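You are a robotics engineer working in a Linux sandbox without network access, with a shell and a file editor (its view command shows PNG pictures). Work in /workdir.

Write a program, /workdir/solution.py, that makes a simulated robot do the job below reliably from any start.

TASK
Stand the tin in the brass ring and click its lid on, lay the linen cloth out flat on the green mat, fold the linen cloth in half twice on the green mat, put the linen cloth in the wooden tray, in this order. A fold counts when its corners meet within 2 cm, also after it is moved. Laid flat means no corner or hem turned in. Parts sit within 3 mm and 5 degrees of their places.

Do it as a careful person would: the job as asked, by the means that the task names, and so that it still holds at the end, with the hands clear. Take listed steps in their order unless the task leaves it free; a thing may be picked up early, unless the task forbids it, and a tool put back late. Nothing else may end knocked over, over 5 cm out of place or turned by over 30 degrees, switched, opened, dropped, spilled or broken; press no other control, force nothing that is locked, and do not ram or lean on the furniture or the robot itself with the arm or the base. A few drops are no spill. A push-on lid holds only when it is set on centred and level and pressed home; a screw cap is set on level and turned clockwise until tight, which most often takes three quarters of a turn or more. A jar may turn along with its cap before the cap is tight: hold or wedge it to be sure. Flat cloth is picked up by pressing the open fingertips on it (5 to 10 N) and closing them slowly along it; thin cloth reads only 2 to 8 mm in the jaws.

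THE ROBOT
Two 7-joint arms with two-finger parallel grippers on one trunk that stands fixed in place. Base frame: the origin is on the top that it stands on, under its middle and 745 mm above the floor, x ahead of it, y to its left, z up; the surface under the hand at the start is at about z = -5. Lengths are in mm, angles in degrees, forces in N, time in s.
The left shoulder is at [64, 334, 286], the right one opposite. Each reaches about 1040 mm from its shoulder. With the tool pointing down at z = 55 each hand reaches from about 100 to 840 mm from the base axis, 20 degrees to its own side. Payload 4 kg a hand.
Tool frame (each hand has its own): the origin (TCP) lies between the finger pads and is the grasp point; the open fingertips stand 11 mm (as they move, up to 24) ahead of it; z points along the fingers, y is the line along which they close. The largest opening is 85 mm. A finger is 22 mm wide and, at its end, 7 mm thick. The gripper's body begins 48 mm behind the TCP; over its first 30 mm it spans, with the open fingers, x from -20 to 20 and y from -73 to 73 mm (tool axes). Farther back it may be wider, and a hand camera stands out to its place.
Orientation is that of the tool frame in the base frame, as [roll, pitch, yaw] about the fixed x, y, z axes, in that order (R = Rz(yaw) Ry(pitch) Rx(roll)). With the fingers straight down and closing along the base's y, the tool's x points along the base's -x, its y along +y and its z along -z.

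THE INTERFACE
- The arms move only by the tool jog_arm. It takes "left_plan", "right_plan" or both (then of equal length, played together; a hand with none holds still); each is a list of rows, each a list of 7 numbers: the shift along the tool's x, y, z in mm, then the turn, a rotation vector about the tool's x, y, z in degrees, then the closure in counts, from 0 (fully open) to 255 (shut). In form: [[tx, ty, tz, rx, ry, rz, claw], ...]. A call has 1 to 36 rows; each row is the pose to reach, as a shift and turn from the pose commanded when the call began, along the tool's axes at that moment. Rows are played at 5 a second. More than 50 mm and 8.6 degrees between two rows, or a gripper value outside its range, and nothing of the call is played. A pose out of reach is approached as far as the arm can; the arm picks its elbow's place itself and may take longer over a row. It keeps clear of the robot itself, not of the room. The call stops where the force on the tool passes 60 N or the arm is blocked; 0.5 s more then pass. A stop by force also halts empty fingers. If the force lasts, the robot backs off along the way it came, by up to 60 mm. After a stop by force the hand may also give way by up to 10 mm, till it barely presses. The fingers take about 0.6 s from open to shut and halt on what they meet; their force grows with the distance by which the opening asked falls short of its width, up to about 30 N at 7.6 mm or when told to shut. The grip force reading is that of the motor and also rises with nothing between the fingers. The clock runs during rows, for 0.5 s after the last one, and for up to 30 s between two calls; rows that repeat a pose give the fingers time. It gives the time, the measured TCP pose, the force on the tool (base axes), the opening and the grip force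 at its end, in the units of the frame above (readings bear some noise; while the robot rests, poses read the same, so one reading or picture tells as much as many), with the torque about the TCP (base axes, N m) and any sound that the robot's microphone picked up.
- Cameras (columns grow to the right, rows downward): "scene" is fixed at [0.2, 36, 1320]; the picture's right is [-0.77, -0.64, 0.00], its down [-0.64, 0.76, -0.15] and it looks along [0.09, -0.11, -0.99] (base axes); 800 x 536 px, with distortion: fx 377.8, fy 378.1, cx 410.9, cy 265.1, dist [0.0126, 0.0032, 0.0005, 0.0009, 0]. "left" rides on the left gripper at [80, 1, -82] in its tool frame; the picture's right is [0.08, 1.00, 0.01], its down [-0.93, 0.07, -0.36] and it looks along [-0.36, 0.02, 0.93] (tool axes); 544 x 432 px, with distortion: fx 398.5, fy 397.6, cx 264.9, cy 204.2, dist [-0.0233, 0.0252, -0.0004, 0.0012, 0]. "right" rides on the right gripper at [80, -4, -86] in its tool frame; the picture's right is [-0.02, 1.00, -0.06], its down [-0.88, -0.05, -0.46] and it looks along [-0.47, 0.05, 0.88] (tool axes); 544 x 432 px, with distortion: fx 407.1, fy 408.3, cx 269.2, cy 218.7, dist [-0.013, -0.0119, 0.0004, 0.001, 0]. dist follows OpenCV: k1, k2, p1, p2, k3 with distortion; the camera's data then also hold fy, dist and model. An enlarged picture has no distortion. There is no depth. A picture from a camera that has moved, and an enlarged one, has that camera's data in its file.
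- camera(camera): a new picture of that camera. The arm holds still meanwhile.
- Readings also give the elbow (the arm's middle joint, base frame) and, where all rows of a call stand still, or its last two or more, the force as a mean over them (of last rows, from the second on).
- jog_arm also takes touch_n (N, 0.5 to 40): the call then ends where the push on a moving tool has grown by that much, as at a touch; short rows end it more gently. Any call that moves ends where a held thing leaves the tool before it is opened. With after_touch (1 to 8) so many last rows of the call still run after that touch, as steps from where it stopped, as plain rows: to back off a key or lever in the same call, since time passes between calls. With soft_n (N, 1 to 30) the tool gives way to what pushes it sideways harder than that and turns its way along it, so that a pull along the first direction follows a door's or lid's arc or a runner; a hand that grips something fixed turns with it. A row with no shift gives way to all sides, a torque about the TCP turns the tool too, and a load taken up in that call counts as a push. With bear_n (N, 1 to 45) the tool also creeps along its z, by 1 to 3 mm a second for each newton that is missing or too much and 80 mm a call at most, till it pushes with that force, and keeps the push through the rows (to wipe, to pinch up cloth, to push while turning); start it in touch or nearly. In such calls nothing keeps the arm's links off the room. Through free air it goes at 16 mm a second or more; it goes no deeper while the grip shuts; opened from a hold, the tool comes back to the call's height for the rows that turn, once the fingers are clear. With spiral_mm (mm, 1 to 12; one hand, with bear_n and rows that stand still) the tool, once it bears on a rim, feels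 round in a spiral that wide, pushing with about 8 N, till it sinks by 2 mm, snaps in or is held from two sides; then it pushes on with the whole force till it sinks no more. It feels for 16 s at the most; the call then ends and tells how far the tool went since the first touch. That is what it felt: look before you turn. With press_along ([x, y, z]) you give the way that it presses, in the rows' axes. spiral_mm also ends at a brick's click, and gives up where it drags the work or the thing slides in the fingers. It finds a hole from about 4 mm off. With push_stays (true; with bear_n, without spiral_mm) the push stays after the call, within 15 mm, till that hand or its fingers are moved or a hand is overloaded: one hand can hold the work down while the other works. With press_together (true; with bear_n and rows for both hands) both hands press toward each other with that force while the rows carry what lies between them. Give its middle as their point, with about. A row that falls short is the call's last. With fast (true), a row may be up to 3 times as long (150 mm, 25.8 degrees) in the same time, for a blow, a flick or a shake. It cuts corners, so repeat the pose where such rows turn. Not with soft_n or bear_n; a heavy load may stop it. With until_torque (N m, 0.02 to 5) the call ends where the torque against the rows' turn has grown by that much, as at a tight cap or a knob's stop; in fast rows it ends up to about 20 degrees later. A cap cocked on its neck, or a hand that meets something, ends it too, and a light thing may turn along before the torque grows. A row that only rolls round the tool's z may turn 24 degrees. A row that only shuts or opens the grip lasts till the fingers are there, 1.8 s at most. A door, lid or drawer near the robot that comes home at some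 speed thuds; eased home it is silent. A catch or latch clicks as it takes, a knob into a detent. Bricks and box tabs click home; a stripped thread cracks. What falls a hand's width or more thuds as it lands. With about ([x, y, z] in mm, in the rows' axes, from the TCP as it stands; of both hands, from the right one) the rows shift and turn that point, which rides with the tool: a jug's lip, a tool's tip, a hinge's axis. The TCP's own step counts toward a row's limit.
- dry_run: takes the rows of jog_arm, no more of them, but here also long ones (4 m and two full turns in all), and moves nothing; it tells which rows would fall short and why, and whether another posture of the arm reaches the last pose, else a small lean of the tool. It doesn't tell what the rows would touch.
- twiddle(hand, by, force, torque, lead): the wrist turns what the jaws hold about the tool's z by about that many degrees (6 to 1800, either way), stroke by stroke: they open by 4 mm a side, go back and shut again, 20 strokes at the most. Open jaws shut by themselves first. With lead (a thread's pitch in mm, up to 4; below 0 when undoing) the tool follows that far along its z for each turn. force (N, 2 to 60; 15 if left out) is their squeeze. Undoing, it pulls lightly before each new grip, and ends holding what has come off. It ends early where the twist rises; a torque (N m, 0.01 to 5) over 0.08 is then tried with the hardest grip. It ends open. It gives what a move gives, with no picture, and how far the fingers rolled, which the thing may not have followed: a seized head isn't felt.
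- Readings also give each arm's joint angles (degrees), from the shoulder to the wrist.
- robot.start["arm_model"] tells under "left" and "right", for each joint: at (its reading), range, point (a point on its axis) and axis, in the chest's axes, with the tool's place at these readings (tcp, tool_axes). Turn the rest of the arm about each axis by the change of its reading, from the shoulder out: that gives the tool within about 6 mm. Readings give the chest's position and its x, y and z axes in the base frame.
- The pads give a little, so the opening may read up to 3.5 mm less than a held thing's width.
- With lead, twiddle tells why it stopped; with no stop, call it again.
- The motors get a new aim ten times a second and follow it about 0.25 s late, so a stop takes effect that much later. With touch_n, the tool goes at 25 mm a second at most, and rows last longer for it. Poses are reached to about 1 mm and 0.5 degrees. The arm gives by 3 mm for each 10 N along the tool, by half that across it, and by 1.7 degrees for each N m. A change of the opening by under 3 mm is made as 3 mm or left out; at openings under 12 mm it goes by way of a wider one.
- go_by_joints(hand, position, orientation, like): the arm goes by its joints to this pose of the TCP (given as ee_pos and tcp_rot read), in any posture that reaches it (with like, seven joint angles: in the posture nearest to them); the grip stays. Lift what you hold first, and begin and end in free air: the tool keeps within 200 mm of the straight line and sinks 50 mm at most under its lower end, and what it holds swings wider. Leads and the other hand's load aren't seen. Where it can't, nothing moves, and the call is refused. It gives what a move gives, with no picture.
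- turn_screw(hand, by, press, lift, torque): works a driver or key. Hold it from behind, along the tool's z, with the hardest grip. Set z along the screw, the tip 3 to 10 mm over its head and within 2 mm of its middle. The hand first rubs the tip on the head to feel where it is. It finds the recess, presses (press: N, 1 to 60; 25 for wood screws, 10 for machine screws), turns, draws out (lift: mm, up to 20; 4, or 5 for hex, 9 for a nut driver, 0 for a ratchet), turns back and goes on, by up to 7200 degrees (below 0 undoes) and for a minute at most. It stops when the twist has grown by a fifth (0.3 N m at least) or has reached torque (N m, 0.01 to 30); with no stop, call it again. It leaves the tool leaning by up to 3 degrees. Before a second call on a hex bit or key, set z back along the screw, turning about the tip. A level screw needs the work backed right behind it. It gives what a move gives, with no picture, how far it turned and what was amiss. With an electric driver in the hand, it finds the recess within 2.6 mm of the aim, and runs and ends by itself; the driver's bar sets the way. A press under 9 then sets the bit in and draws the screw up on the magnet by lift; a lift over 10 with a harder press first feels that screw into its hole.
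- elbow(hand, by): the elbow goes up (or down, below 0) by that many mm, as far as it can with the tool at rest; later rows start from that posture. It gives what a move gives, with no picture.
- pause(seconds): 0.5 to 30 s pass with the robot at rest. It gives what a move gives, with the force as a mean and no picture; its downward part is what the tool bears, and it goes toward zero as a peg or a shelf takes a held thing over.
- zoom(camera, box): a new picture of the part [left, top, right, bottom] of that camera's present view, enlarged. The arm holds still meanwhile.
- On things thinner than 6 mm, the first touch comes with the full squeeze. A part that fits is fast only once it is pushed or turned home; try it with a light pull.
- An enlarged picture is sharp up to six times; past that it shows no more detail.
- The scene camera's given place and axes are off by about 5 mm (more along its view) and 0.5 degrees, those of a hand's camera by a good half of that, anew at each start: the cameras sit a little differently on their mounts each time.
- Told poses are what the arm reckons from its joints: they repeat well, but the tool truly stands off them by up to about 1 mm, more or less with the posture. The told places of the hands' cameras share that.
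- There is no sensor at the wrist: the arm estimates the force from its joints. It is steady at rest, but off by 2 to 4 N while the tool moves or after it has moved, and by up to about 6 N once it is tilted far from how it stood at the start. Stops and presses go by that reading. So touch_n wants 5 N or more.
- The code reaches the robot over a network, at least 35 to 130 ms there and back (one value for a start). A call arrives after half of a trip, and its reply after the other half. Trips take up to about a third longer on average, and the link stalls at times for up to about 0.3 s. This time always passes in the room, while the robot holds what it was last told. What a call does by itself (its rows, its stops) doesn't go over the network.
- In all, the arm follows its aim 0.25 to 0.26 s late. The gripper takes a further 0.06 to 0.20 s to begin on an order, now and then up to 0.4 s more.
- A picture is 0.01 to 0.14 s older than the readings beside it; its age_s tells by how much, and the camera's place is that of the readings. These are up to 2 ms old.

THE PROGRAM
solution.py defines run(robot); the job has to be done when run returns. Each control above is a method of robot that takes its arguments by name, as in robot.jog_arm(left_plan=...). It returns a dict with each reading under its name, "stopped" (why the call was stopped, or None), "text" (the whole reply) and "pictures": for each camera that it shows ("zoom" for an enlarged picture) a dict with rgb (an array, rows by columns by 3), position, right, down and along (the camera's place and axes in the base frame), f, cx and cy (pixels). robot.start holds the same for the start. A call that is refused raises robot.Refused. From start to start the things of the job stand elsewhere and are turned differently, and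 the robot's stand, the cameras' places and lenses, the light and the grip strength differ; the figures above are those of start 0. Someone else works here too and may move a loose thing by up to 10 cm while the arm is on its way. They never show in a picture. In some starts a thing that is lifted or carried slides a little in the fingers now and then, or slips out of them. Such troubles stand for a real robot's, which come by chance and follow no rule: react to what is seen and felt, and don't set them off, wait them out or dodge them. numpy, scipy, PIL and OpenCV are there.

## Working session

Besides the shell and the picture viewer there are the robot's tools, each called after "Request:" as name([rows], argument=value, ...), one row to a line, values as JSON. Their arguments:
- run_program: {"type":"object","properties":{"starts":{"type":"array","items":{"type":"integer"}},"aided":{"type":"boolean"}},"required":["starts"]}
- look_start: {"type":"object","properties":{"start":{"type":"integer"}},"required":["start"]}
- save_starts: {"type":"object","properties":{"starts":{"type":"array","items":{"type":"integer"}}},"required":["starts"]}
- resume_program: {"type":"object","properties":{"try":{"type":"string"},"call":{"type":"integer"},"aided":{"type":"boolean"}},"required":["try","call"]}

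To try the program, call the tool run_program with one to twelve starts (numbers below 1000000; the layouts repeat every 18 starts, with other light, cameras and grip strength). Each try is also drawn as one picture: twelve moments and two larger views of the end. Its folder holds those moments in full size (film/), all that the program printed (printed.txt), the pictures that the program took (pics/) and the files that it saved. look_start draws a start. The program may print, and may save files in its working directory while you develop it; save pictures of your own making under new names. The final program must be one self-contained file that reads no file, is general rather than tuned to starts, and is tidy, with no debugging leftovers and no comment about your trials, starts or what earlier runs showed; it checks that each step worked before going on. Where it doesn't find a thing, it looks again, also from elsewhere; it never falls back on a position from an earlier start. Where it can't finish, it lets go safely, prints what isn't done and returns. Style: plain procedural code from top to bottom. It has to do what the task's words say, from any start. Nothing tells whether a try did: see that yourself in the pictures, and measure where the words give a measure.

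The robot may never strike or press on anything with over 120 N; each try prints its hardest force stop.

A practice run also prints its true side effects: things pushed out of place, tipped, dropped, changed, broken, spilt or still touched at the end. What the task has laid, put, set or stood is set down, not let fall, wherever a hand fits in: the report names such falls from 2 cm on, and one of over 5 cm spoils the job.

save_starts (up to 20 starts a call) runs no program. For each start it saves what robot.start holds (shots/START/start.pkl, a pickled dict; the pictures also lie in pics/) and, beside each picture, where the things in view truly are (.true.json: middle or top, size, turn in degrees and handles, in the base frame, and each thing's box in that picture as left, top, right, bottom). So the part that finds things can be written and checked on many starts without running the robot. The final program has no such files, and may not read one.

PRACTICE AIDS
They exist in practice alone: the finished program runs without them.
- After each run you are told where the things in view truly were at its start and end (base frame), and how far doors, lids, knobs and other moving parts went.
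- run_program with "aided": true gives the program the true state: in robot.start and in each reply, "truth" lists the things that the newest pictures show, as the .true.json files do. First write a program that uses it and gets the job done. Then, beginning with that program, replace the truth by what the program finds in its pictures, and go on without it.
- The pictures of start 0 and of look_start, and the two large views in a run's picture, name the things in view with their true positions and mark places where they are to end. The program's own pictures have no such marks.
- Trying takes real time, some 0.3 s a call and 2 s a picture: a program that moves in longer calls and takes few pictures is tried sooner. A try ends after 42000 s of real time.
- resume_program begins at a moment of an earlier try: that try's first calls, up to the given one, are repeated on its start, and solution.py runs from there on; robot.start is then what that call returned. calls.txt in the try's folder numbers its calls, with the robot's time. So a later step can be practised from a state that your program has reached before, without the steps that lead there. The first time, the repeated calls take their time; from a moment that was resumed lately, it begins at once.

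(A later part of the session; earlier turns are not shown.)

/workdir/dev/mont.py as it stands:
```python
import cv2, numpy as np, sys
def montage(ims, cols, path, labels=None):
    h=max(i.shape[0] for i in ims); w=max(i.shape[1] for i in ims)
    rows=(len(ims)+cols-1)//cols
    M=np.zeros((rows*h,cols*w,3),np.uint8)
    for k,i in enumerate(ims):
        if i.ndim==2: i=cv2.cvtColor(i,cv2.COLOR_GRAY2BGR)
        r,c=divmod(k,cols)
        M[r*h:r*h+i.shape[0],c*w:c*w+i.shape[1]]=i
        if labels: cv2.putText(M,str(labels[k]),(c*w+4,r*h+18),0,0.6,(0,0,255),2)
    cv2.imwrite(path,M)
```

```bash
cd /workdir && cat src/a_core.py src/y_run.py src/z_dev.py dev/guard.py dev/final.py
```

```text
"""Stand the tin in the ring and click its lid on, spread the cloth, fold it twice and lay it in the tray.

A pose is an array [x, y, z, yaw, lean x, lean y, claw] in the base frame. The lean is the way and the
angle by which the fingers point off the vertical; the jaws close across the direction of the yaw.
On the table, `u` runs along the mat away from the tray and `v` across it toward its free front edge.
"""
from contextlib import suppress
from itertools import permutations, product

import cv2
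import numpy as np
from scipy import ndimage
from scipy.optimize import least_squares
from scipy.spatial.transform import Rotation

HANDS = ('left', 'right')
FOOT = {'left': np.array([60., 330.]), 'right': np.array([60., -330.])}
SHOULDER_Z, UPPER_ARM, FOREARM, WRIST_TO_TCP = 286., 421., 314.5, 309.5

S = {}  # what is known at present about the robot and the table


class GiveUp(Exception):
    """A step could not be brought to its end."""


class Mishap(Exception):
    """The cloth slipped or came to lie badly, so that the work on it has to begin again."""


# ---------------------------------------------------------------- geometry

def length(v):
    return float(np.linalg.norm(v))


def unit(v):
    return np.asarray(v, float) / (length(v) + 1e-12)


def heading(v):
    return float(np.degrees(np.arctan2(v[1], v[0])))


def way(angle):
    return np.stack([np.cos(np.radians(angle)), np.sin(np.radians(angle))], -1)


def wrap(angle, period=360.):
    return (angle + period / 2) % period - period / 2


def cross(a, b):
    return a[..., 0] * b[..., 1] - a[..., 1] * b[..., 0]


def lifted(xy, z):
    xy = np.asarray(xy, float)
    return np.concatenate([xy, np.full(xy.shape[:-1] + (1,), z)], -1)


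def spot(along, out):
    """The point that lies `along` the mat and `out` beyond its front edge."""
    return S['u'] * along + S['v'] * (S['front'] + out)


def tool_axes(q):
    turn = Rotation.from_rotvec([q[5], -q[4], 0], degrees=True) * Rotation.from_euler('z', q[3], degrees=True)
    return turn.as_matrix() @ np.diag([-1., 1., -1.])


def yaw_and_lean(axes):
    z = axes[:, 2]
    lean = unit(z[:2]) * np.degrees(np.arctan2(length(z[:2]), -z[2]))
    upright = Rotation.from_rotvec([lean[1], -lean[0], 0], degrees=True).as_matrix().T @ axes
    return heading(-upright[:, 0]), lean


def claw(opening):
    return float(np.clip((85 - opening) * 3, 0, 255))


def tip_ahead(opening):
    """How far the fingertips stand ahead of the TCP."""
    return float(np.interp(opening, [0, 20, 35, 50, 70, 85], [23.9, 23.7, 22.6, 20.6, 16.3, 11]))


def tip_pose(xy, height, yaw, opening, lean=(0, 0)):
    """The pose with the fingertips round xy and their lowest edge at this height over the mat."""
    q = np.array([0, 0, 0, yaw, *lean, claw(opening)], float)
    axes = tool_axes(q)
    z = S['z0'] + height + 11 * abs(axes[2, 0]) + (opening / 2 + 7) * abs(axes[2, 1])
    q[:3] = lifted(xy, z) - axes[:, 2] * tip_ahead(opening)
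    return q


def tip_place(q):
    return (q[:3] + tool_axes(q)[:, 2] * tip_ahead(85 - q[6] / 3))[:2]


def wrist(q):
    return q[:3] - WRIST_TO_TCP * tool_axes(q)[:, 2]


def middle_yaw(hand, xy):
    """The yaw at which the last joint is in the middle of its range."""
    return heading(np.asarray(xy[:2]) - FOOT[hand]) + 180


def posture(hand, q):
    """The joint angles for a pose with the elbow straight up, or None if it is out of reach."""
    w = wrist(q) - lifted(FOOT[hand], SHOULDER_Z)
    a, b, d = UPPER_ARM, FOREARM, length(w)
    if not a - b < d < a + b:
        return None
    elbow = 180 - np.degrees(np.arccos((a * a + b * b - d * d) / (2 * a * b)))
    shoulder = np.degrees(np.arctan2(length(w[:2]), w[2]) - np.arccos((a * a + d * d - b * b) / (2 * a * d)))
    forearm = Rotation.from_euler('ZY', [heading(w), shoulder + elbow], degrees=True)
    rest = forearm.inv() * Rotation.from_matrix(tool_axes(q) @ np.diag([-1, -1, 1]))
    j5, j6, j7 = rest.as_euler('ZYZ', degrees=True)
    side = -1 if hand == 'left' else 1
    return np.array([side * heading(w), shoulder, 0, elbow, -side * j5, j6, -side * j7])


def in_reach(hand, q):
    j = posture(hand, q)
    return (j is not None and j[1] > -20 and 18 < j[3] < 142 and 8 < j[5] < 113 and abs(j[4]) < 150
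            and abs(j[6]) < 168 and abs(q[3] - middle_yaw(hand, wrist(q))) < 185)


def hold_pose(hand, xy, height, yaw, opening=0, lean=(0, 0)):
    """Like tip_pose, leaning toward the arm's foot or away from it as far as the reach asks."""
    outward = unit(xy - FOOT[hand])
    for slant in sorted(range(-25, 41), key=abs):
        q = tip_pose(xy, height, yaw, opening, lean + outward * slant)
        joints = posture(hand, q)
        if joints is not None and 24 < joints[3] < 140 and joints[5] < 111:
            break
    return q


def raised(hand, q, height=115):
    """A pose within reach that has the fingertips straight above those of q."""
    return hold_pose(hand, tip_place(q), height, q[3], 85 - q[6] / 3, q[4:6])


# ---------------------------------------------------------------- moving the arms

def pose(hand):
    """The measured pose, with the yaw unwound by the last joint and the claw as last ordered."""
    reply = S['reply']
    place = np.array(reply[hand + '_ee_pos'], float)
    axes = Rotation.from_euler('xyz', reply[hand + '_tcp_rot'], degrees=True).as_matrix()
    yaw, lean = yaw_and_lean(axes)
    joints = reply[hand + '_joint angles']
    wound = (joints[6] + wrap(joints[4]) * np.cos(np.radians(joints[5]))) * (1 if hand == 'left' else -1)
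    guess = middle_yaw(hand, place - WRIST_TO_TCP * axes[:, 2]) - wound
    return np.array([*place, guess + wrap(yaw - guess), *lean, S['claw'][hand]])


def opening(hand):
    return S['reply'][hand + '_width']


def changed(q, xy=None, height=None, rise=0, opening=None):
    """A copy of a pose, or of a hand's present pose, with some of its parts changed."""
    q = pose(q) if isinstance(q, str) else q.copy()
    if xy is not None:
        q[:2] = xy
    if height is not None:
        q[2] = S['z0'] + height
    if opening is not None:
        q[6] = claw(opening)
    q[2] += rise
    return q


def play(paths, **options):
    """Play a list of poses for one hand or both, a pose a row. Returns why it stopped early, or None."""
    count = max(map(len, paths.values()))
    begin = {hand: changed(hand, rise=-S['pressed'][hand]) for hand in paths}
    for first in range(0, count, 36):
        plans = {}
        for hand, path in paths.items():
            part = [path[min(k, len(path) - 1)] for k in range(first, min(count, first + 36))]
            back = tool_axes(begin[hand]).T
            plans[hand + '_plan'] = [
                np.r_[back @ (q - begin[hand])[:3],
                      Rotation.from_matrix(back @ tool_axes(q)).as_rotvec(degrees=True),
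                      np.clip(q[6], 0, 255)].tolist() for q in part]
            begin[hand] = part[-1]
            S['claw'][hand] = part[-1][6]
        S['reply'] = S['robot'].jog_arm(**plans, **options)
        log_reply()
        stopped = S['reply']['stopped']
        S['heard'] += str(S['reply'].get('heard', ''))
        for hand in paths:
            short = pose(hand)[2] - begin[hand][2]
            S['pressed'][hand] = short if .4 < short < 15 and not stopped and 'bear_n' not in options else 0
        if stopped:
            return stopped
    return None


def in_step(targets, step, turn):
    """Rows through the way points, such that the hands pass their way points together."""
    now = {hand: changed(hand, rise=-S['pressed'][hand]) for hand in targets[0]}
    paths = {hand: [] for hand in now}
    for target in targets:
        shifts = {hand: target[hand] - now[hand] for hand in now}
        rows = max(max(length(d[:3]) / step, (abs(d[3]) + length(d[4:6])) / turn) for d in shifts.values())
        rows = int(rows) + 1
        for hand in now:
            paths[hand] += [now[hand] + shifts[hand] * (k + 1) / rows for k in range(rows)]
        now = target
    return paths


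def move(hand, *points, step=35, **options):
    return play(in_step([{hand: q} for q in points], step, 7), **options)


def carry(targets, step=30):
    """Move through way points ({hand: pose} each) with rounded corners and gentle starts and stops."""
    paths = in_step(targets, step, 7)
    for hand, path in paths.items():
        padded = np.array([changed(hand, rise=-S['pressed'][hand])] * 4 + path + [path[-1]] * 4)
        paths[hand] = [padded[k:k + 5].mean(0) for k in range(len(padded) - 4)]
    if play(paths):
        raise Mishap('a move with the cloth was stopped')


def rise(hand):
    for _ in range(2):
        if pose(hand)[2] < S['z0'] + 115:
            move(hand, raised(hand, pose(hand)))


def jump(hand, q):
    """Take an empty hand through free air to a pose, in the arm's standard posture."""
    joints = posture(hand, q)
    if joints is None:
        raise GiveUp('a pose is out of the %s arm\'s reach' % hand)
    if abs(joints[4]) > 100:
        joints[4:] = wrap(joints[4] + 180), -joints[5], wrap(joints[6] + 180)
    rise(hand)
    angles = Rotation.from_matrix(tool_axes(q)).as_euler('xyz', degrees=True)
    try:
        S['reply'] = S['robot'].go_by_joints(hand=hand, position=q[:3].tolist(), orientation=angles.tolist(),
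                                             like=joints.tolist())
        log_reply()
    except S['robot'].Refused:
        log('   refused', hand, q.round(), sys.exc_info()[1])
        move(hand, q)
    if abs(S['claw'][hand] - q[6]) > 1:
        play({hand: [np.r_[pose(hand)[:6], q[6]]]})


def touch_down(hand, q, beyond=8, force=5):
    """Go down onto the pose, and a little beyond it, until something is felt."""
    return move(hand, changed(q, rise=-beyond), step=2, touch_n=force) is not None


def park(hand):
    xy = np.array([450., 400.]) if hand == 'left' else FOOT[hand] + way(heading(-S['u']) + 25) * 470
    middle = middle_yaw(hand, xy)
    if length(pose(hand)[:2] - xy) > 30:
        jump(hand, np.array([*xy, 230, np.clip(pose(hand)[3], middle - 90, middle + 90), 0, 0, 0]))


# ---------------------------------------------------------------- the whole job

def wake_up(robot):
    S.update({'robot': robot, 'reply': robot.start, 'z0': 0., 'mount error': np.zeros(6), 'heard': '',
              'claw': {hand: claw(robot.start[hand + '_width']) for hand in HANDS},
              'pressed': {hand: 0 for hand in HANDS},
              'dice': np.random.default_rng(0), 'fetches': 0, 'crumpled': [], 'clearest': {}, 'snags': []})
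    q = pose('right')
    S['mount'] = reframed(robot.start['pictures']['right'], -tool_axes(q).T @ q[:3], tool_axes(q).T)


def survey():
    survey_mat()
    calibrate_camera()
    survey_tray('ring')
    survey_edges()


def deal_with_cloth():
    survey_tray('lid on the tin')
    S['work'] = max((corners_of(*S['tray']) @ S['u']).max() + 195, FOOT['right'] @ S['u'] - 50)
    log('WORK', S['work'])
    feel_table_edge()
    fold_and_put_away()


def let_go_safely():
    """Set down what is still held and take both hands up."""
    if 'work' in S:
        put_down()
    for hand in HANDS:
        if claw(opening(hand) - 5) < S['claw'][hand]:
            touch_down(hand, changed(hand, height=15))
            play({hand: [changed(hand, opening=opening(hand) + 16)] * 2})
        rise(hand)


def run(robot):
    robot = Counted(robot)  # dev
    wake_up(robot)
    steps = [(survey, 'finding the mat, the tray and the ring'),
             (stand_tin_in_ring, 'standing the tin in the ring'),
             (click_lid_on, 'clicking the lid on'),
             (deal_with_cloth, 'laying the cloth flat, folding it twice and putting it in the tray')]
    try:
        while steps:
            steps[0][0]()
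            steps.pop(0)
    except (GiveUp, robot.Refused) as reason:
        log('GiveUp:', reason)
        print('Stopped: %s. Not done: %s.' % (reason, '; '.join(name for _, name in steps)))
        with suppress(GiveUp, robot.Refused):
            let_go_safely()


import sys, pickle, time, os
_log = open('log.txt', 'a') if not os.environ.get('OFFLINE') else sys.stdout
_t0 = time.time(); LIMIT = 3600
def log(*a):
    if not os.environ.get('QUIET'): print(*[np.round(x, 1).tolist() if isinstance(x, np.ndarray) else round(float(x), 2) if isinstance(x, (float, np.floating)) else x for x in a], file=_log, flush=True)
def log_reply():
    r = S['reply']
    extra = {k: v for k, v in r.items() if not k.startswith(('left_', 'right_', 'chest')) and k not in ('text', 'clock', 'truth', 'pictures') and v and 'joints allow' not in k and not k.startswith('stopped in')}
    if extra and not (len(extra) == 1 and 'as much as was asked' in str(extra)): log('   !', r['clock'], str(extra)[:260])
def log_hand(tag, *hands):
    r = S['reply']
    for h in hands or HANDS:
        log(tag, h[0], 't', r['clock'], 'rt %.0f' % (time.time() - _t0), 'call', S['robot'].calls, pose(h), 'F', r[h + '_ft_force'], 'w', r[h + '_width'], r[h + '_grip_force'], 'J', np.round(r[h + '_joint angles']).astype(int).tolist())
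def log_shot(shot, reply):
    S['n'] = S.get('n', 0) + 1
    S['truth'] = reply.get('truth', [])
    state = {k: v for k, v in S.items() if k not in ('robot', 'mount', 'reply')}
    state['mount'] = {k: v for k, v in S['mount'].items() if k != 'rgb'}; state['reply'] = {k: v for k, v in S['reply'].items() if k != 'pictures'}
    pickle.dump(dict(pic=shot, tag=S.get('tag', ''), S=state, call=S['robot'].calls, last=dict(truth=S['truth'])), open('snap%02d.pkl' % S['n'], 'wb'))
    log('  snap', S['n'], S.get('tag', ''), 'call', S['robot'].calls, 't', S['reply']['clock'])
def log_tag(t): S['tag'] = t
def truth(name, key='centre'):
    for t in S.get('truth', []):
        if t['name'] == name and key in t: return t
def log_truth(*names):
    for n in names:
        t = truth(n)
        if t: log('    TRUE', n, {k: v for k, v in t.items() if k not in ('name', 'box', 'corners')})
class Counted:
    def __init__(self, robot): self.robot = robot; self.calls = 0; self.start = robot.start; self.Refused = robot.Refused
    def __getattr__(self, name):
        def call(**kw):
            self.calls += 1
            if time.time() - _t0 > LIMIT: raise RuntimeError('dev time limit')
            return getattr(self.robot, name)(**kw)
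        return call
def resume(robot, path):
    S.update(pickle.load(open(path, 'rb'))['S']); S['robot'] = Counted(robot); S['n'] = 0; S.setdefault('clearest', {}); S.setdefault('snags', []); S.setdefault('stripe order', 1)
    r = S['reply'] = robot.start if 'left_width' in robot.start else S['robot'].pause(seconds=.5)
    S['claw'] = {h: (255 if r[h + '_width'] < 10 else claw(r[h + '_width'] - 12) if r[h + '_grip_force'] > 10 else claw(round(r[h + '_width']))) for h in HANDS}
    S['pressed'] = {h: 0 for h in HANDS}
def uv(p): return [round(float(np.dot(p[:2], S['u']) - S['work'])), round(float(np.dot(p[:2], S['v']) - S['front']))] + [round(z - S['z0']) for z in p[2:]]
def log_cloth(cloth):
    t = truth('linen cloth')
    if t: log('CLOTH', t['lies_open'], 'top', round(t['top_z'] - S['z0']), [uv(p) for p in t['own_corners']])
    if t and cloth is not None and t['lies_open'] > .85:
        P = np.array(t['own_corners']); P = np.array([P[np.argmin(np.linalg.norm(P[:, :2] - k, axis=1))] for k in four_sides(cloth)[0]])
        log('   true', side_lengths(P[:, :2]).round(), 'skew %.0f' % skew_of(P[:, :2]), 'z', (P[:, 2] - S['z0']).round())
    if cloth is not None:
        c, wavy, blunt = four_sides(cloth)
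        log('   seen', side_lengths(tips_of(cloth, c)).round(), 'skew %.0f %.0f' % (skew_of(c), skew_of(tips_of(cloth, c))), 'wavy %.1f blunt %.1f' % (wavy, blunt.max()), 'hidden', cloth['hidden'].sum(), [uv(p) for p in c])
def log_peek(cam):
    if cam == "scene": return log_zoom(tip_place(pose("left")), 200, 150)
    S['truth'] = S['robot'].camera(camera=cam).get('truth', []); log_cloth(None)
def fake_state(robot, st):
    import json
    T = sum([json.load(open(f'/workdir/shots/{st}/pics/000_{c}.true.json'))['things'] for c in ('scene', 'left', 'right')], [])
    class R: start = pickle.load(open(f'/workdir/shots/{st}/start.pkl', 'rb'))
    wake_up(R); S['robot'] = Counted(robot); r = S['reply'] = S['robot'].pause(seconds=.5)
    S['claw'] = {h: claw(round(r[h + '_width'])) for h in HANDS}
    m = [t for t in T if t['name'] == 'green mat'][0]; t = T[0]; b = [t for t in T if t['name'] == 'wooden tray' and 'top' in t][0]
    u, v = way(m['yaw']), way(m['yaw'] - 90); c = np.array(m['top'][:2])
    S.update({'u': u, 'v': v, 'front': c @ v + 340, 'back': c @ v - 340, 'end': c @ u - 480, 'far end': c @ u + 480, 'z0': m['top'][2], 'tray': (np.array(t['centre'][:2]), t['yaw'], np.array(t['size'][:2])), 'bay': (np.array(b['top'][:2]), b['yaw'], np.array(b['size']))})
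    S['work'] = max((corners_of(*S['tray']) @ S['u']).max() + 195, FOOT['right'] @ S['u'] - 50)
def log_zoom(c, rad=230, z=0):
    if 'scene' not in S: S['scene'] = {k: v for k, v in S['robot'].camera(camera='scene')['pictures']['scene'].items() if k != 'rgb'}
    px = project(S['scene'], circle(c, rad, z)); lo = np.maximum(px.min(0), 0); hi = np.minimum(px.max(0), [800, 536])
    S['truth'] = S['robot'].zoom(camera='scene', box=[int(lo[0]), int(lo[1]), int(hi[0]), int(hi[1])]).get('truth', []); log_cloth(None)
def log_gap(square):
    t = truth('linen cloth')
    if not t: return None
    P = np.array(t['own_corners']); D = np.linalg.norm(P[:, None] - P, axis=-1)
    return round(D.max()) if square or t['lies_open'] < .35 else round(np.sort(D, 1)[:, 1].max())
def log_corner(cloth, out, tag):
    if cloth is None: return
    c = four_sides(cloth)[0]; xy = c[np.argmax(c @ out)]; d = unit(xy - c.mean(0))
    for name, h, lean in (('above', 230, 0), ('inside', 190, 40), ('outside', 230, -22)):
        log_tag(tag + name)
        try: look_at(xy - d * 20, h, 0, d * lean)
        except GiveUp: log('no view', name)
_run = run
def run(robot):
    import traceback
    try: _run(robot)
    except Exception: log('CRASH', traceback.format_exc()[-900:])
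    log_hand('END')
# builds the final file from src without the development lines
import ast, glob, re, sys
text=''.join(open(f).read() for f in sorted(glob.glob('/workdir/src/*.py')) if 'z_dev' not in f)
lines=text.split('\n'); drop=set()
for node in ast.walk(ast.parse(text)):
    dev=isinstance(node,ast.Expr) and isinstance(node.value,ast.Call) and isinstance(node.value.func,ast.Name) and re.match(r'log(_|$)',node.value.func.id)
    dev=dev or isinstance(node,ast.Assign) and isinstance(node.targets[0],ast.Name) and node.targets[0].id.startswith('log_')
    if dev:
        assert lines[node.lineno-1].strip().startswith('log') or lines[node.lineno-1].endswith('# dev'), lines[node.lineno-1]
        drop|=set(range(node.lineno-1,node.end_lineno))
out='\n'.join(l for k,l in enumerate(lines) if k not in drop and not l.endswith('# dev')).rstrip()+'\n'
ast.parse(out); assert not re.search(r'(?<!np\.)\blog(_\w+)?\(',out) and 'truth' not in out
open(sys.argv[1] if len(sys.argv)>1 else '/workdir/solution.py','w').write(out); print(out.count('\n'),'lines, longest',max(map(len,out.split('\n'))))
```

```bash
cd /workdir && cat src/e_cloth.py
```

```text
# ---------------------------------------------------------------- handling the cloth

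CLOTH_SIDE = 338
PINCH = 42  # the opening from which the fingertips gather a ridge of cloth
HELD = .5  # the jaws read more than this with cloth in them
SIDE = {'left': 1, 'right': -1}
HAND_BALLS = np.array([[0, 0, -60, 48], [0, 35, -60, 32], [0, -35, -60, 32], [85, 0, -90, 32],
                       [55, 0, -160, 50], [0, 0, -250, 50]], float)


def hand_balls(q):
    return q[:3] + HAND_BALLS[:, :3] @ tool_axes(q).T


def usable(hand, q):
    """Whether the arm reaches the pose with its hand clear of the trunk and of both arms' feet."""
    posts = np.array([[15, 0], FOOT['left'], FOOT['right']])
    gaps = np.linalg.norm(hand_balls(q)[:, None, :2] - posts, axis=-1) - HAND_BALLS[:, 3:]
    return gaps.min() > 58 and in_reach(hand, q)


def arms_apart(left, right):
    arms = [np.linspace(FOOT[hand], wrist(q)[:2], 25) for hand, q in zip(HANDS, (left, right))]
    gaps = np.linalg.norm(hand_balls(left)[:, None] - hand_balls(right), axis=-1) - HAND_BALLS[:, 3:] - HAND_BALLS[:, 3]
    return np.linalg.norm(arms[0][:, None] - arms[1], axis=-1).min() > 135 and gaps.min() > 25


def pinch_poses(hand, xy, yaw, opening=PINCH):
    """The usable poses with both open fingertips on the mat, for this yaw and for the opposite one."""
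    poses = []
    for angle in yaw + 180 * np.arange(-3, 4):
        if abs(angle - middle_yaw(hand, xy)) < 180:
            toward = way(angle) * np.sign(way(angle) @ (FOOT[hand] - xy)) * (1 if length(xy - FOOT[hand]) < 450 else -1)
            leaning = (tip_pose(xy, 0, angle, opening, toward * slant) for slant in range(0, 25, 3))
            poses.append(next((q for q in leaning if usable(hand, q) and in_reach(hand, changed(q, rise=40))), None))
    return [q for q in poses if q is not None]


def pair(middle, axis, span, height, turns=(0, 0), lean=0):
    """Both hands shut, span apart along the axis, the left one at its head and leaning out by `lean`."""
    return {hand: hold_pose(hand, middle + SIDE[hand] * way(axis) * span / 2, height, axis + turn,
                            lean=-way(axis) * lean * (hand == 'left')) for hand, turn in zip(HANDS, turns)}


def set_down(goals):
    """Bring the fingertips down until they touch."""
    for hand in sorted(goals, reverse=True):
        jump(hand, raised(hand, goals[hand]))
    play(in_step([{hand: changed(q, rise=up) for hand, q in goals.items()} for up in (40, 20, 8)], 25, 7))
    for hand, q in goals.items():
        touch_down(hand, q)


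def gathering(hand, press=2.4):
    """Rows that press the open fingertips on the cloth and shut them along it."""
    wide = 85 - S['claw'][hand] / 3
    return [changed(hand, rise=tip_ahead(w) - tip_ahead(wide) - press, opening=w)
            for w in (wide, *np.linspace(wide, 13, 5), 0, 0)]


def pinch(goals):
    set_down(goals)
    log_hand('down', *goals)
    rows = {hand: gathering(hand) for hand in goals}
    play(rows)
    log_hand('pinch', *goals)
    if min(map(opening, goals)) < HELD:
        play({hand: rows[hand][::-1] for hand in goals})
        raise Mishap('the fingers got no cloth')


def check_held(hands=HANDS):
    if min(map(opening, hands)) < HELD:
        raise Mishap('the cloth slipped out of a hand')


def let_go(axis, gap=18):
    """Open both hands a little and draw them off the ends of the ridge that they held."""
    play({hand: [changed(hand, opening=gap)] * 2 for hand in HANDS})
    apart = {hand: raised(hand, changed(hand, pose(hand)[:2] + SIDE[hand] * way(axis) * 28), pose(hand)[2] - S['z0'] - 8)
             for hand in HANDS}
    play(in_step([apart, {hand: raised(hand, q) for hand, q in apart.items()}], 18, 7))


def lift_off(hands=HANDS):
    play(in_step([{hand: changed(hand, rise=up) for hand in hands} for up in (0, 3, 20)]
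                 + [{hand: raised(hand, pose(hand)) for hand in hands}], 32, 7))


def drag_out(hand):
    """Hang the cloth from one hand and lay it down at full length at the place of work."""
    q = pose(hand)
    low, high = (150, 290) if hand == 'right' else (20, 220)
    yaw = np.clip(q[3], low, high)
    path = [(tip_place(q), max(q[2] - S['z0'], 50), q[3]), (spot(S['work'] - 40, -190), max(q[2], 150), yaw)]
    path += [(spot(S['work'] + along, out), height, yaw) for along, out, height in
             ((60, -160, 460), (290, -130, 460), (220, -135, 400), (-90, -160, 60), (-135, -160, 16))]
    carry([{hand: hold_pose(hand, *point)} for point in path], 38)
    play({hand: [changed(hand, opening=50)] * 2})
    S['crumpled'] = []


def put_down():
    """After a mishap, lay down on the mat what is still held."""
    for _ in range(3):
        holding = [hand for hand in HANDS if S['claw'][hand] > 240 and opening(hand) > HELD]
        log_hand('put down')
        for hand in HANDS:
            if hand not in holding[-1:] and S['claw'][hand] > 200:
                play({hand: [changed(hand, rise=3, opening=40)] * 2})
        for hand in HANDS:
            if holding and hand != holding[-1]:
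                park(hand)
        try:
            if holding:
                drag_out(holding[-1])
            return
        except Mishap:
            continue


def tray_room(xy):
    """How far a point lies outside the tray."""
    return -cv2.pointPolygonTest(np.float32(corners_of(*S['tray'])), tuple(map(float, xy)), True)


def fetch_cloth():
    """Find the cloth by its stripes, take it by the end that is nearest to the place of work and draw it there."""
    park('left')
    log_tag('heap')
    places = spot(S['end'], -380), spot(S['work'], -200), S['bay'][0], spot(S['end'] - 200, -380)
    for (height, contrast), place in product(((500, .04), (380, .02)), places):
        points = find_stripes(look_at(place, height, -30), place, contrast)
        if points is not None and length(points.mean(0) - place) > 110:
            points = find_stripes(look_at(points.mean(0), height, -30), points.mean(0), contrast)
        if points is not None and len(points) > 700:
            break
    else:
        raise GiveUp('the cloth was not found')
    middle = points.mean(0)
    goal = spot(S['work'] - 80, -100) + S['dice'].normal(size=2) * 60 * S['fetches']
    S['fetches'] += 1
    for xy in points[np.argsort(np.linalg.norm(points - goal, axis=1))][20::10]:
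        xy = xy + unit(middle - xy) * 14
        poses = pinch_poses('right', xy, heading(middle - xy))
        if poses and abs(tray_room(xy)) > 45:
            log('fetch', xy, middle); log_truth('linen cloth')
            pinch({'right': min(poses, key=lambda q: abs(q[3] - 220))})
            return drag_out('right')
    raise GiveUp('the cloth lies out of reach')


def grips_at(cloth, hand, tip, axis):
    """Pinches near a tip with both fingertips on the cloth, as (cost, pose); best is a ridge along the axis."""
    near = cloth['grid'][covered(cloth, circle(tip['at'], 70, 0)[:, :2]) & cloth['mask']]
    near = near[np.argsort(np.linalg.norm(near - tip['at'], axis=1))]
    prints = np.array([[x, y] for x in (-12, 12) for y in (-PINCH / 2 - 11, 0, PINCH / 2 + 11)])
    grips = []
    for turn in (0, 30, -30, 60, -60, 90):
        yaw = axis + turn
        fits = cloth['mask'][cells(cloth, near[:, None] + prints @ way(np.array([yaw, yaw + 90])))].all(1)
        xy = near[fits.argmax()]
        if fits.any() and min(tray_room(xy + way(yaw + 90) * y) for y in (-34, 0, 34)) > 17:
            grips += [(abs(turn) / 250 + length(xy - tip['at']) / 150 + length(q[4:6]) / 100, q)
                      for q in pinch_poses(hand, xy, yaw)]
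    return grips


def hem_likeness(cloth, a, b):
    """How far the outline between two tips runs straight, and along the stripes or across them (0 to 1)."""
    edge, count = cloth['edge'], len(cloth['edge'])
    run, first = min(((q['index'] - p['index']) % count, p['index']) for p, q in ((a, b), (b, a)))
    straight = np.clip((length(a['at'] - b['at']) / run - .8) / .15, 0, 1)
    return cloth['with the weave'][(first + np.arange(run)) % count].mean() * straight


def can_spread(goals, turn):
    """Whether the wrists can turn far enough for the whole way over the front edge and back."""
    return all(abs(q[3] + turn - middle_yaw(hand, spot(S['work'] + SIDE[hand] * 155, out))) < 160
               for hand, q in goals.items() for out in (70, -310))


def choose_pair(cloth, tried, turn_over):
    """Pinches at the two tips that most likely are the ends of one hem, on another side than those tried in vain.

    Returns the poses, whether it looks like a whole hem, and the side of the cloth as a heading.
    """
    def trust(tip):
        crumpled = any(length(xy - tip['at']) < 75 for xy in S['crumpled'])
        return 0 if crumpled else np.interp(tip['corner'], [0, .15, 1], [.1, .8, 1])

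    pairs = []
    for a, b in permutations(cloth['tips'], 2):
        apart = length(a['at'] - b['at'])
        if apart > 190:
            hem, inward = hem_likeness(cloth, a, b), leads_inward(a['at'], b['at'], cloth['middle'])
            side = heading(a['at'] - b['at']) + (-90 if inward else 90)
            whole = hem > .5 and 295 < apart < 365 and cloth['mask'].sum() > 55000
            score = (1.2 * np.interp(hem, [.25, .55], [0, 1]) * np.interp(apart, [275, 300, 350, 375], [0, 1, 1, 0])
                     + np.interp(apart, [170, 320, 340, 460], [0, .3, .3, -1]) + .4 * hem + .8 * (trust(a) + trust(b))
                     + (-2 if turn_over else .2) * inward + whole * (.3 * inward + min(apart - 295, 28) / 30)
                     - 1.5 * sum(abs(wrap(side - other)) < 45 for other in tried) + S['dice'].normal() * .05)
            pairs.append((score, whole, side, a, b))
    best = (-99, None, False, 0)
    for score, whole, side, a, b in sorted(pairs, key=lambda entry: -entry[0]):
        axis = heading(a['at'] - b['at'])
        turn = wrap(heading(S['u']) - axis)
        if score - .4 < best[0] or abs(turn) > 135:
            continue
        for (left_cost, left), (right_cost, right) in product(grips_at(cloth, 'left', a, axis), grips_at(cloth, 'right', b, axis)):
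            goals = {'left': left, 'right': right}
            twist = abs(left[3] + turn - 135) + abs(right[3] + turn - 190)
            total = score - left_cost - right_cost - abs(turn) / 500 - twist / 3000
            if total > best[0] and can_spread(goals, turn) and arms_apart(left, right):
                best = total, goals, whole and max(abs(wrap(q[3] - axis, 180)) for q in (left, right)) < 5, side
                log_pair = (round(score, 2), round(total, 2), uv(a['at']), uv(b['at']), a['corner'], b['corner'], turn, wrap(left[3] - axis, 180), wrap(right[3] - axis, 180))
    if best[1]: log('pair', *log_pair)  # dev
    return best[1:]


def leads_inward(left, right, body):
    """Whether the cloth's body is in front of the hands once they stand side by side along the mat."""
    return cross(left - right, body - right) < 0


def shake_out(cloth):
    """Take the cloth by one tip and lay it down anew."""
    options = [(tip['corner'] + length(tip['at'] - cloth['middle']) / 200 - cost + S['dice'].normal() * .1, hand, q)
               for tip in cloth['tips'] for hand in HANDS
               for cost, q in grips_at(cloth, hand, tip, heading(tip['at'] - cloth['middle']))]
    if not options:
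        return fetch_cloth()
    _, hand, q = max(options, key=lambda option: option[0])
    log('shake', hand, q)
    if hand == 'left':
        park('right')
    pinch({hand: q})
    drag_out(hand)


def held_span():
    return length(tip_place(pose('left')) - tip_place(pose('right')))


def hang(goals):
    """Lift the cloth by two pinches and draw it gently taut between them. Returns their span and the hands' turns."""
    def pull():
        return (np.array(S['reply']['right_ft_force']) - S['reply']['left_ft_force'])[:2] @ S['u']

    pinch(goals)
    left, right = tip_place(goals['left']), tip_place(goals['right'])
    middle, span, square = (left + right) / 2, length(left - right) - 8, heading(S['u'])
    axis = square - wrap(square - heading(left - right))
    turns = [goals[hand][3] - axis for hand in HANDS]
    air = spot(S['work'], -140)
    carry([pair(middle, axis, span, 40, turns)]
          + [pair(middle + (air - middle) * t, axis + (square - axis) * t, span, 130 + 210 * min(1, 1.5 * t), turns)
             for t in np.linspace(0, 1, 7)], 40)
    pulls = [pull()]
    while span < 400 and pulls[-1] < np.median(pulls[-6:-1] or pulls) + 4:
        check_held()
        span += 8
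        if play(in_step([pair(air, square, span, 340, turns)], 20, 7)):
            raise Mishap('the cloth was pulled out of a hand')
        pulls.append(pull())
    check_held()
    log('pulls', np.array(pulls))
    return held_span() - 10, turns


def stroking(hand, reach):
    """Rows that open the shut jaws on the cloth: one fingertip holds it down while the other strokes it by `reach`."""
    q = pose(hand)
    return [changed(q, q[:2] + unit(reach) * w / 2, opening=w, rise=tip_ahead(w) - tip_ahead(0) - 1.5)
            for w in (0, *np.linspace(13, length(reach), 7))]


def smooth_ridges():
    """Stroke out the two pinched ridges toward the rear."""
    for hand in HANDS:
        touch_down(hand, changed(hand, rise=-8))
    play({hand: stroking(hand, (PINCH + 3) * (SIDE[hand] * S['u'] / 10 - S['v'])) for hand in HANDS})
    lift_off()


def lay_inward(span, turns, by_hem):
    """Let the cloth hang beyond the table's edge and draw it in over it, which wipes its trailing part flat."""
    square = heading(S['u'])
    along = max(S['work'], (corners_of(*S['tray']) @ S['u']).max() + span / 2 + 35)

    def at(out, height):
        return pair(spot(along, out), square, span, height, turns)

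    last = next((out for out in range(-302, -150, 10) if all(usable(*entry) for entry in at(out, 8).items())), -150)
    rest, height = at(last, 8), 55 if by_hem or span > 330 else 110
    for hand, q in rest.items():
        for level in pinch_poses(hand, tip_place(q) - S['v'] * PINCH / 2, q[3]):
            if by_hem and abs(level[3] - q[3]) < 1:
                rest[hand] = tip_pose(tip_place(q), 8, q[3], 0, level[4:6])
    carry([at(70, 330), at(70, height + 15), at(-100, height), at(last + 10, height), at(last - 2, 25), rest], 30)
    check_held()
    S['crumpled'] = [] if by_hem else [tip_place(q) for q in rest.values()]
    smooth_ridges() if by_hem else let_go(square, 36)


def lay_outward(span, turns, beyond):
    """Lay the cloth down toward the front and let go so far beyond the mat's edge, where the ridges fall out."""
    carry([pair(spot(S['work'], out), heading(S['u']), span, height, turns)
           for out, height in ((-305, 325), (-303, 300), (-235, 250), (beyond - 62, 45), (beyond, 14))], 26)
    S['crumpled'] = []
    let_go(heading(S['u']), 36)


def safe_overhang(cloth, goals):
    """How far beyond the mat's edge a held side may be let go. Cloth that unfolds there would draw the rest off the table.

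    Only the front side has been wiped flat before, so at any other side all that is missing may be rolled in.
    """
    missing = CLOTH_SIDE - cloth['mask'].sum() / CLOTH_SIDE
    if min(q[:2] @ S['v'] for q in goals.values()) < cloth['middle'] @ S['v']:
        return np.clip(45 - missing, -50, 30)
    return np.interp(missing, [110, 160], [30, 5])


def spread(cloth, goals, by_hem):
    """Hang the cloth from two points and lay it down. A held hem has to lead, or it would end folded back."""
    inward = leads_inward(tip_place(goals['left']), tip_place(goals['right']), cloth['middle'])
    span, turns = hang(goals)
    by_hem = by_hem and 275 < span < 330
    log('span', span, ('I' if inward else 'O') if by_hem else 'g')
    if by_hem and not inward:
        lay_outward(span, turns, safe_overhang(cloth, goals))
    else:
        lay_inward(span, turns, by_hem)


def slide(*paths):
    """Set shut fingertips on the cloth and move each along its path of (xy, depth of press). False if out of reach.

    Fingertips that glide over the cloth go with the flat of a finger ahead, or the slit between them would catch it.
    """
    def ways(hand, path):
        for yaw in heading(S['u']) + 90 * np.arange(-2, 3):
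            if path[0][1] < 1 and abs(way(yaw) @ unit(path[1][0] - path[0][0])) > .7:
                continue
            for slant in sorted(range(-24, 25, 3), key=abs):
                poses = [tip_pose(xy, -press, yaw, 0, unit(path[0][0] - FOOT[hand]) * slant)
                         for xy, press in [(path[0][0], 0), *path]]
                if all(usable(hand, changed(q, rise=up)) for q in poses for up in (0, 40)):
                    yield poses
                    break

    plans = [dict(zip(hands, both)) for hands in permutations(HANDS) for both in product(*map(ways, hands, paths))]
    plans = [plan for plan in plans if len(plan) == 1 or all(map(arms_apart, plan['left'], plan['right']))]
    if not plans:
        log('NOTE unreachable')
        return False
    plan = min(plans, key=lambda plan: sum(length(q[4:6]) + abs(q[3] - middle_yaw(hand, q)) / 30 - SIDE[hand] * q[1] / 50
                                           for hand in plan for q in plan[hand]))
    set_down({hand: path[0] for hand, path in plan.items()})
    level = {hand: pose(hand)[2] - path[0][2] for hand, path in plan.items()}
    stopped = play(in_step([{hand: changed(path[k + 1], rise=level[hand]) for hand, path in plan.items()}
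                            for k in (0, *range(len(paths[0])))], 7, 7))
    log_hand('slid', *plan)
    lift_off(plan)
    return not stopped


def drawing(xy, shift, press=1.5):
    return [(xy, press), (xy + shift, press)]


def pull_back(cloth):
    """Slide a spread cloth that reaches over the front edge back by its rear corners. False if they are not in order."""
    inner = cloth['grid'][grown(cloth['mask'], -17)]
    if S['crumpled'] or cloth['mask'].sum() < 55000:
        return False
    rear = (inner @ S['v']).min() - S['front']
    left, right = [inner[np.argmax(inner @ (SIDE[hand] * S['u'] - S['v']))] for hand in HANDS]
    shift = spot(S['work'], min(-336, rear - 10)) - (left + right) / 2
    if length(left - right) < 190 or rear + shift @ S['v'] < -365:
        return False
    log('pull back', uv(left), uv(right), shift @ S['v'])
    return any(slide(drawing(left, shift + (aside + 2) * S['u']), drawing(right, shift + (aside - 2) * S['u']))
               for aside in (0, -10, -20))


def pull_in(cloth):
    """Draw what hangs over the front edge up onto the mat."""
    inner = cloth['grid'][grown(cloth['mask'], -7)]
    band = inner[inner @ S['v'] > (inner @ S['v']).max() - 40]
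    left, right = (band[band @ S['u'] * side > (band @ S['u'] * side).max() - 25].mean(0) for side in (1, -1))
    log('pull in', uv(left), uv(right))
    slide(*(drawing(xy, -110 * S['v']) for xy in ((left, right) if length(left - right) > 190 else [band.mean(0)])))


def skew_of(corners):
    return length(corners[0] - corners[2]) - length(corners[1] - corners[3])


def stroke_out(corners, end, other):
    """Hold a hem down and stroke lightly along it and off its end. That pulls it taut and turns its corner out."""
    along = unit(corners[other] - corners[end])
    corner = corners[end] + 17 * way(heading(along) + 90) * np.sign(cross(along, corners.mean(0) - corners[end]))
    beyond = min(17, tray_room(corner) - 17)
    log('smooth', uv(corners[end]), uv(corners[other]))
    return slide(drawing(corner + along * 95, -along * (95 + beyond), .3), drawing(corner + along * 280, 0, 6))


def square_up(corners, skew):
    """Draw the ends of the shorter diagonal apart."""
    a, b = corners[[1, 3]] if skew > 0 else corners[[0, 2]]
    pull = unit(a - b) * (abs(skew) / 4 + 5)
    log('square', skew)
    return slide(drawing(a - unit(pull) * 45, pull, 5), drawing(b + unit(pull) * 45, -pull, 5))


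def smooth(cloth, done):
    """Work on the worst fault of a nearly flat cloth that is not in the list of those done. False if none is left."""
    corners, wavy, blunt = four_sides(cloth)
    tips = tips_of(cloth, corners)
    if cloth['mask'].sum() < 99000 or wavy > 20 or blunt.max() > 25:
        return False
    strokes = []
    for end, step in product(range(4), (1, 3)):
        other = (end + step) % 4
        along, slack = unit(corners[other] - corners[end]), CLOTH_SIDE - length(tips[other] - tips[end])
        name = [round((heading(d) - heading(S['u'])) / 45) % 8 for d in (along, corners[end] - cloth['middle'])]
        if name not in done and (blunt[end] > 5 or slack > 9):
            strokes.append((2 * blunt[end] + slack + (tips[end] - corners[end]) @ along, name, end, other))
    for _, name, end, other in sorted(strokes, reverse=True):
        done.append(name)
        if stroke_out(corners, end, other):
            return True
    if abs(skew_of(tips)) < 6 or blunt.max() > 9 or done.count('square') > 2:
        return False
    done.append('square')
    return square_up(corners, skew_of(tips))


def unevenness(cloth):
    """How far the cloth is from a full square on the open mat. Below 1, no corner or hem is turned in."""
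    corners, wavy, blunt = four_sides(cloth)
    tips = tips_of(cloth, corners)
    slack = CLOTH_SIDE - side_lengths(tips).min()
    return max(wavy / 9, blunt.max() / 6.5, slack / 13, abs(skew_of(tips)) / 9, cloth['hidden'].sum() / 15)


def lay_flat():
    """Spread the cloth again and again, from other sides when that gains nothing, and smooth it until it lies flat.

    Each time that it comes out nearly flat, a little more of what is left is put down to its own size and waves.
    If a corner stays tucked under, the cloth is turned over, so that the corner can be stroked out.
    """
    widest, tried, smoothed, nearly_flat = 0, [], [], 0
    for _ in range(160):
        try:
            cloth = look_at_cloth(spot(S['work'], -200), 570)
            if cloth is None:
                fetch_cloth()
                continue
            area = cloth['mask'].sum()
            in_front = cloth['edge'] @ S['v'] > S['front'] - 12
            overhanging = (cloth['hidden'] & in_front).sum()
            if (cloth['hidden'] & ~in_front).mean() > .15 and area < 55000:
                fetch_cloth()
                continue
            if overhanging >= 15 and pull_back(cloth):
                continue
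            if overhanging > 110:
                pull_in(cloth)
                continue
            if smooth(cloth, smoothed):
                continue
            if unevenness(cloth) < min(1 + nearly_flat / 12, 1.6):
                corners = four_sides(cloth)[0]
                S['side'], S['stripe order'] = side_lengths(corners).mean(), stripe_order(cloth, grown(cloth['mask'], -10))
                return corners
            if area > widest + 4000:
                widest, tried = area, []
            nearly_flat, smoothed = nearly_flat + (area > 104000), []
            turn_over = area > 104000 and nearly_flat % 3 == 2 and four_sides(cloth)[2].max() > 11
            goals, by_hem, side = choose_pair(cloth, tried, turn_over)
            if goals and len(tried) < (12 if widest > 104000 else 4):
                tried = [] if turn_over else tried + [side]
                spread(cloth, goals, by_hem and not turn_over)
            else:
                widest, tried = 0, []
                shake_out(cloth)
        except Mishap as mishap:
            log('MISHAP', mishap)
            put_down()
    raise GiveUp('the cloth would not lie flat')
```

```bash
cd /workdir/dev && ls /tmp/ds.pkl && cat t41.py ds.py lib.py && python3 t43.py two,tray 070
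```

```text
/tmp/ds.pkl
from ds import *
D=[]
for e in entries('053,055,063,078,079,086'):
    d,cloth,P=get(e)
    if cloth is None or P is None: continue
    keep={k:cloth[k] for k in ('edge','hidden','picture','z')}
    D.append(dict(e=e,label=d['label'],cloth=keep,P=P,S={k:S[k] for k in ('u','v','z0','side','front','work')}))
pickle.dump(D,open('/tmp/ds.pkl','wb')); print(len(D))
import collections; print(collections.Counter(x['e'][2] for x in D))
# dataset of folded-cloth pictures: (run, attempt, stage, snap, layer order)
import os; os.environ['QUIET']='1'
from lib import *
import re
def entries(pats):
    out=[]
    for r in sum([sorted(glob.glob(f'/workdir/runs/{p}_*')) for p in pats.split(',')],[]):
        tag=None; order=None; k=0
        for l in open(r+'/log.txt'):
            if l.startswith('FOLD1'): order=[int(np.argmax(P[:,:2]@d)) for d in ([-1,1],[-1,-1],[1,-1],[1,1])]; tag='one'; k+=1
            elif l.startswith('FOLD2'): tag='two'
            elif l.startswith('pushed') and int(r.split('/')[-1][:3])>=78: tag='slid'
            elif l.startswith('TRAY') and int(r.split('/')[-1][:3])>=63: tag='tray'
            elif l.startswith('CLOTH'): P=np.array(eval(l[l.index('[['):]),float)
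            elif l.startswith('  snap') and order:
                w=l.split(); t=w[2] if w[2].startswith(('two','tray')) else tag
                if t: out.append((r,k,t,int(w[1]),order))
                tag=None
    return out
def get(e):
    r,k,tag,n,order=e; d=load(f'{r}/snap{n:02d}.pkl'); T=truth('linen cloth')
    cloth=find_cloth_in_bay(d['pic']) if tag.startswith('tray') else find_cloth(mat_view(d['pic']))
    return d,cloth,np.array(T['own_corners'])[order] if T else None
import os,glob,json,sys
os.environ['OFFLINE']='1'
sys.path.insert(0,'/workdir/dev')
from mont import montage
for _f in sorted(glob.glob('/workdir/src/*.py')): exec(compile(open(_f).read(),_f,'exec'))
def things(st):
    return sum([json.load(open(f'/workdir/shots/{st%18}/pics/000_{c}.true.json'))['things'] for c in('scene','left','right')],[])+[dict(name='green mat',top=[240,153,-4],size=[960,680],yaw=102)]
def thing(st,name,key='centre'): return [t for t in things(st) if t['name']==name and key in t][0]
def load(f):
    d=pickle.load(open(f,'rb')); S.update(d['S']); pic=d['pic']
    for k in ('position','right','down','along'): pic[k]=np.asarray(pic[k],float)
    if 'pose' not in pic and d.get('cam')=='right':
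        S['reply']=d['last']; S['claw']={'left':0,'right':0}; pic['pose']=pose('right')
    d['start']=int(f.split('start')[1].split('/')[0]); d['label']=f.split('start')[1].replace('/snap',' ')[:-4]
    return d
def snaps(pat,tags=None):
    for f in sorted(glob.glob(f'/workdir/runs/{pat}/snap*.pkl')):
        d=load(f)
        if tags is None or d['tag'] in tags.split(','): yield d
def bgr(view): return np.uint8(np.clip(np.exp(view['colour'])-8,0,255))[...,::-1].copy()
_fc=find_cloth
def find_cloth(pic,middle=None): return _fc(pic if middle is None else mat_view(pic))
145 69   G 38 L4 [11. 12.] ends [[26, 9], [53, 6], [83, 6]] first 15
145 83   G 17 L4 [ 2. 13.] ends [[15, 1], [46, 1], [77, 6]] first 13
145 86   G 13 L4 [7. 8.] ends [[21, 8], [51, 8], [82, 3]] first 14
148 43   G 11 L4 [12.  4.] ends [[33, 4], [61, 4], [91, 5]] first 22
148 46   G 11 L4 [8. 5.] ends [[29, 6], [57, 5], [88, 3]] first 21
162 71   G 10 L4 [-2.  9.] ends [[21, 3], [50, 1], [80, 1]] first 23
162 74   G 11 L4 [-2. 11.] ends [[21, 1], [50, 1], [79, 1]] first 23
167 36   G 20 L4 [2. 6.] ends [[19, 5], [47, 1], [77, 4]] first 17
167 43   G 19 L4 [10. -0.] ends [[25, 1], [55, 1], [85, 2]] first 15
167 100  G 19 L4 [4. 4.] ends [[27, 5], [52, 4], [80, 1]] first 22
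167 103  G 18 L4 [-0.  4.] ends [[24, 4], [53, 3], [82, 2]] first 24
168 76   G 19 L4 [18.  3.] ends [[33, 2], [62, 3], [93, 5]] first 15
168 79   G 13 L4 [15.  4.] ends [[29, 3], [58, 4], [88, 4]] first 14
170 53   G 30 L4 [9. 1.] ends [[25, 1], [53, 1], [82, 1]] first 15
170 94   G 21 L4 [1. 5.] ends [[25, 1], [53, 2], [82, 4]] first 24
170 135  G 23 L4 [4. 5.] ends [[23, 3], [52, 6], [82, 8]] first 19
172 49   G 26 L4 [-2.  0.] ends [[18, 1], [43, 4], [69, 1]] first 19
172 80   G 22 L4 [6. 4.] ends [[26, 3], [55, 2], [85, 5]] first 20
172 83   G 22 L4 [9. 2.] ends [[29, 1], [57, 1], [86, 1]] first 20
174 35   G 17 L4 [4. 1.] ends [[20, 1], [50, 1], [78, 1]] first 17
174 38   G 16 L4 [3. 2.] ends [[20, 3], [49, 4], [78, 3]] first 17
175 152  G 28 L4 [ 2. 20.] ends [[16, 16], [43, 1], [74, 9]] first 14
177 64   G 16 L4 [ 6. 13.] ends [[20, 12], [52, 1], [77, 16]] first 14
177 67   G 13 L4 [ 7. 10.] ends [[22, 11], [54, 1], [80, 13]] first 15
179 38   G 20 L4 [13.  2.] ends [[34, 4], [57, 50], [119, 42]] first 21
179 41   G 16 L4 [9. 6.] ends [[30, 5], [59, 7], [89, 7]] first 21
179 58   G 10 L4 [ 2. 13.] ends [[16, 1], [47, 5], [77, 4]] first 15
179 61   G  7 L4 [ 3. 10.] ends [[19, 7], [48, 5], [77, 6]] first 16
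180 53   G 41 L4 [35. 10.] ends [[19, 1], [54, 4], [83, 4]] first -16
180 56   G249 L4 [32.  4.] ends [[26, 27], [59, 4], [88, 4]] first -6
180 73   G  7 L4 [ 3. 10.] ends [[25, 8], [54, 7], [84, 6]] first 22
180 76   G  9 L4 [ 1. 12.] ends [[23, 9], [52, 5], [82, 3]] first 22
182 52   G 23 L4 [1. 6.] ends [[18, 1], [46, 1], [76, 1]] first 17
182 55   G 22 L4 [1. 4.] ends [[18, 6], [47, 1], [76, 1]] first 17
183 43   G 17 L4 [10.  5.] ends [[34, 1], [64, 3], [94, 4]] first 24
183 46   G 53 L4 [52.  1.] ends [[39, 1], [72, 5], [99, 11]] first -13
185 32   G 22 L4 [ 7. 23.] ends [[28, 18], [59, 17], [89, 16]] first 22
185 52   G 17 L4 [13. 10.] ends [[33, 11], [60, 10], [88, 12]] first 20
185 81   G 21 L4 [3. 7.] ends [[14, 31], [45, 39], [73, 1]] first 11
186 40   G 24 L4 [ 1. 17.] ends [[18, 17], [46, 18], [75, 19]] first 17
186 43   G 19 L4 [-1. 15.] ends [[16, 15], [45, 16], [74, 16]] first 17
187 51   G 13 L4 [14.  7.] ends [[36, 6], [65, 4], [95, 4]] first 21
187 82   G 28 L4 [10. 11.] ends [[25, 7], [54, 6], [84, 2]] first 15
188 55   G 17 L4 [5. 9.] ends [[27, 8], [56, 9], [84, 10]] first 21
188 59   G 16 L4 [ 3. 13.] ends [[23, 11], [52, 9], [82, 8]] first 20
192 40   G 15 L4 [ 3. 13.] ends [[20, 12], [49, 1], [79, 1]] first 17
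192 43   G 10 L4 [ 4. 13.] ends [[48, 7], [78, 4]] first 43
193 49   G 13 L4 [ 3. 12.] ends [[27, 3], [55, 1], [86, 4]] first 24
193 62   G 24 L4 [ 1. 23.] ends [[24, 5], [51, 8], [77, 12]] first 23
195 43   G 12 L4 [ 7. -1.] ends [[23, 1], [49, 4], [76, 1]] first 16
195 46   G 10 L4 [3. 7.] ends [[18, 8], [45, 7], [73, 4]] first 15
197 30   G 13 L4 [9. 6.] ends [[25, 5], [52, 1], [81, 1]] first 15
197 45   G 14 L4 [9. 7.] ends [[29, 6], [58, 5], [87, 9]] first 20
197 48   G 13 L4 [8. 8.] ends [[28, 6], [56, 2], [86, 5]] first 19
185 01   G 24 L4 [ 6. 22.] ends [[28, 19], [58, 18], [88, 16]] first 22
185 07   G 24 L4 [ 4. 18.] ends [[26, 19], [55, 16], [85, 14]] first 22
```

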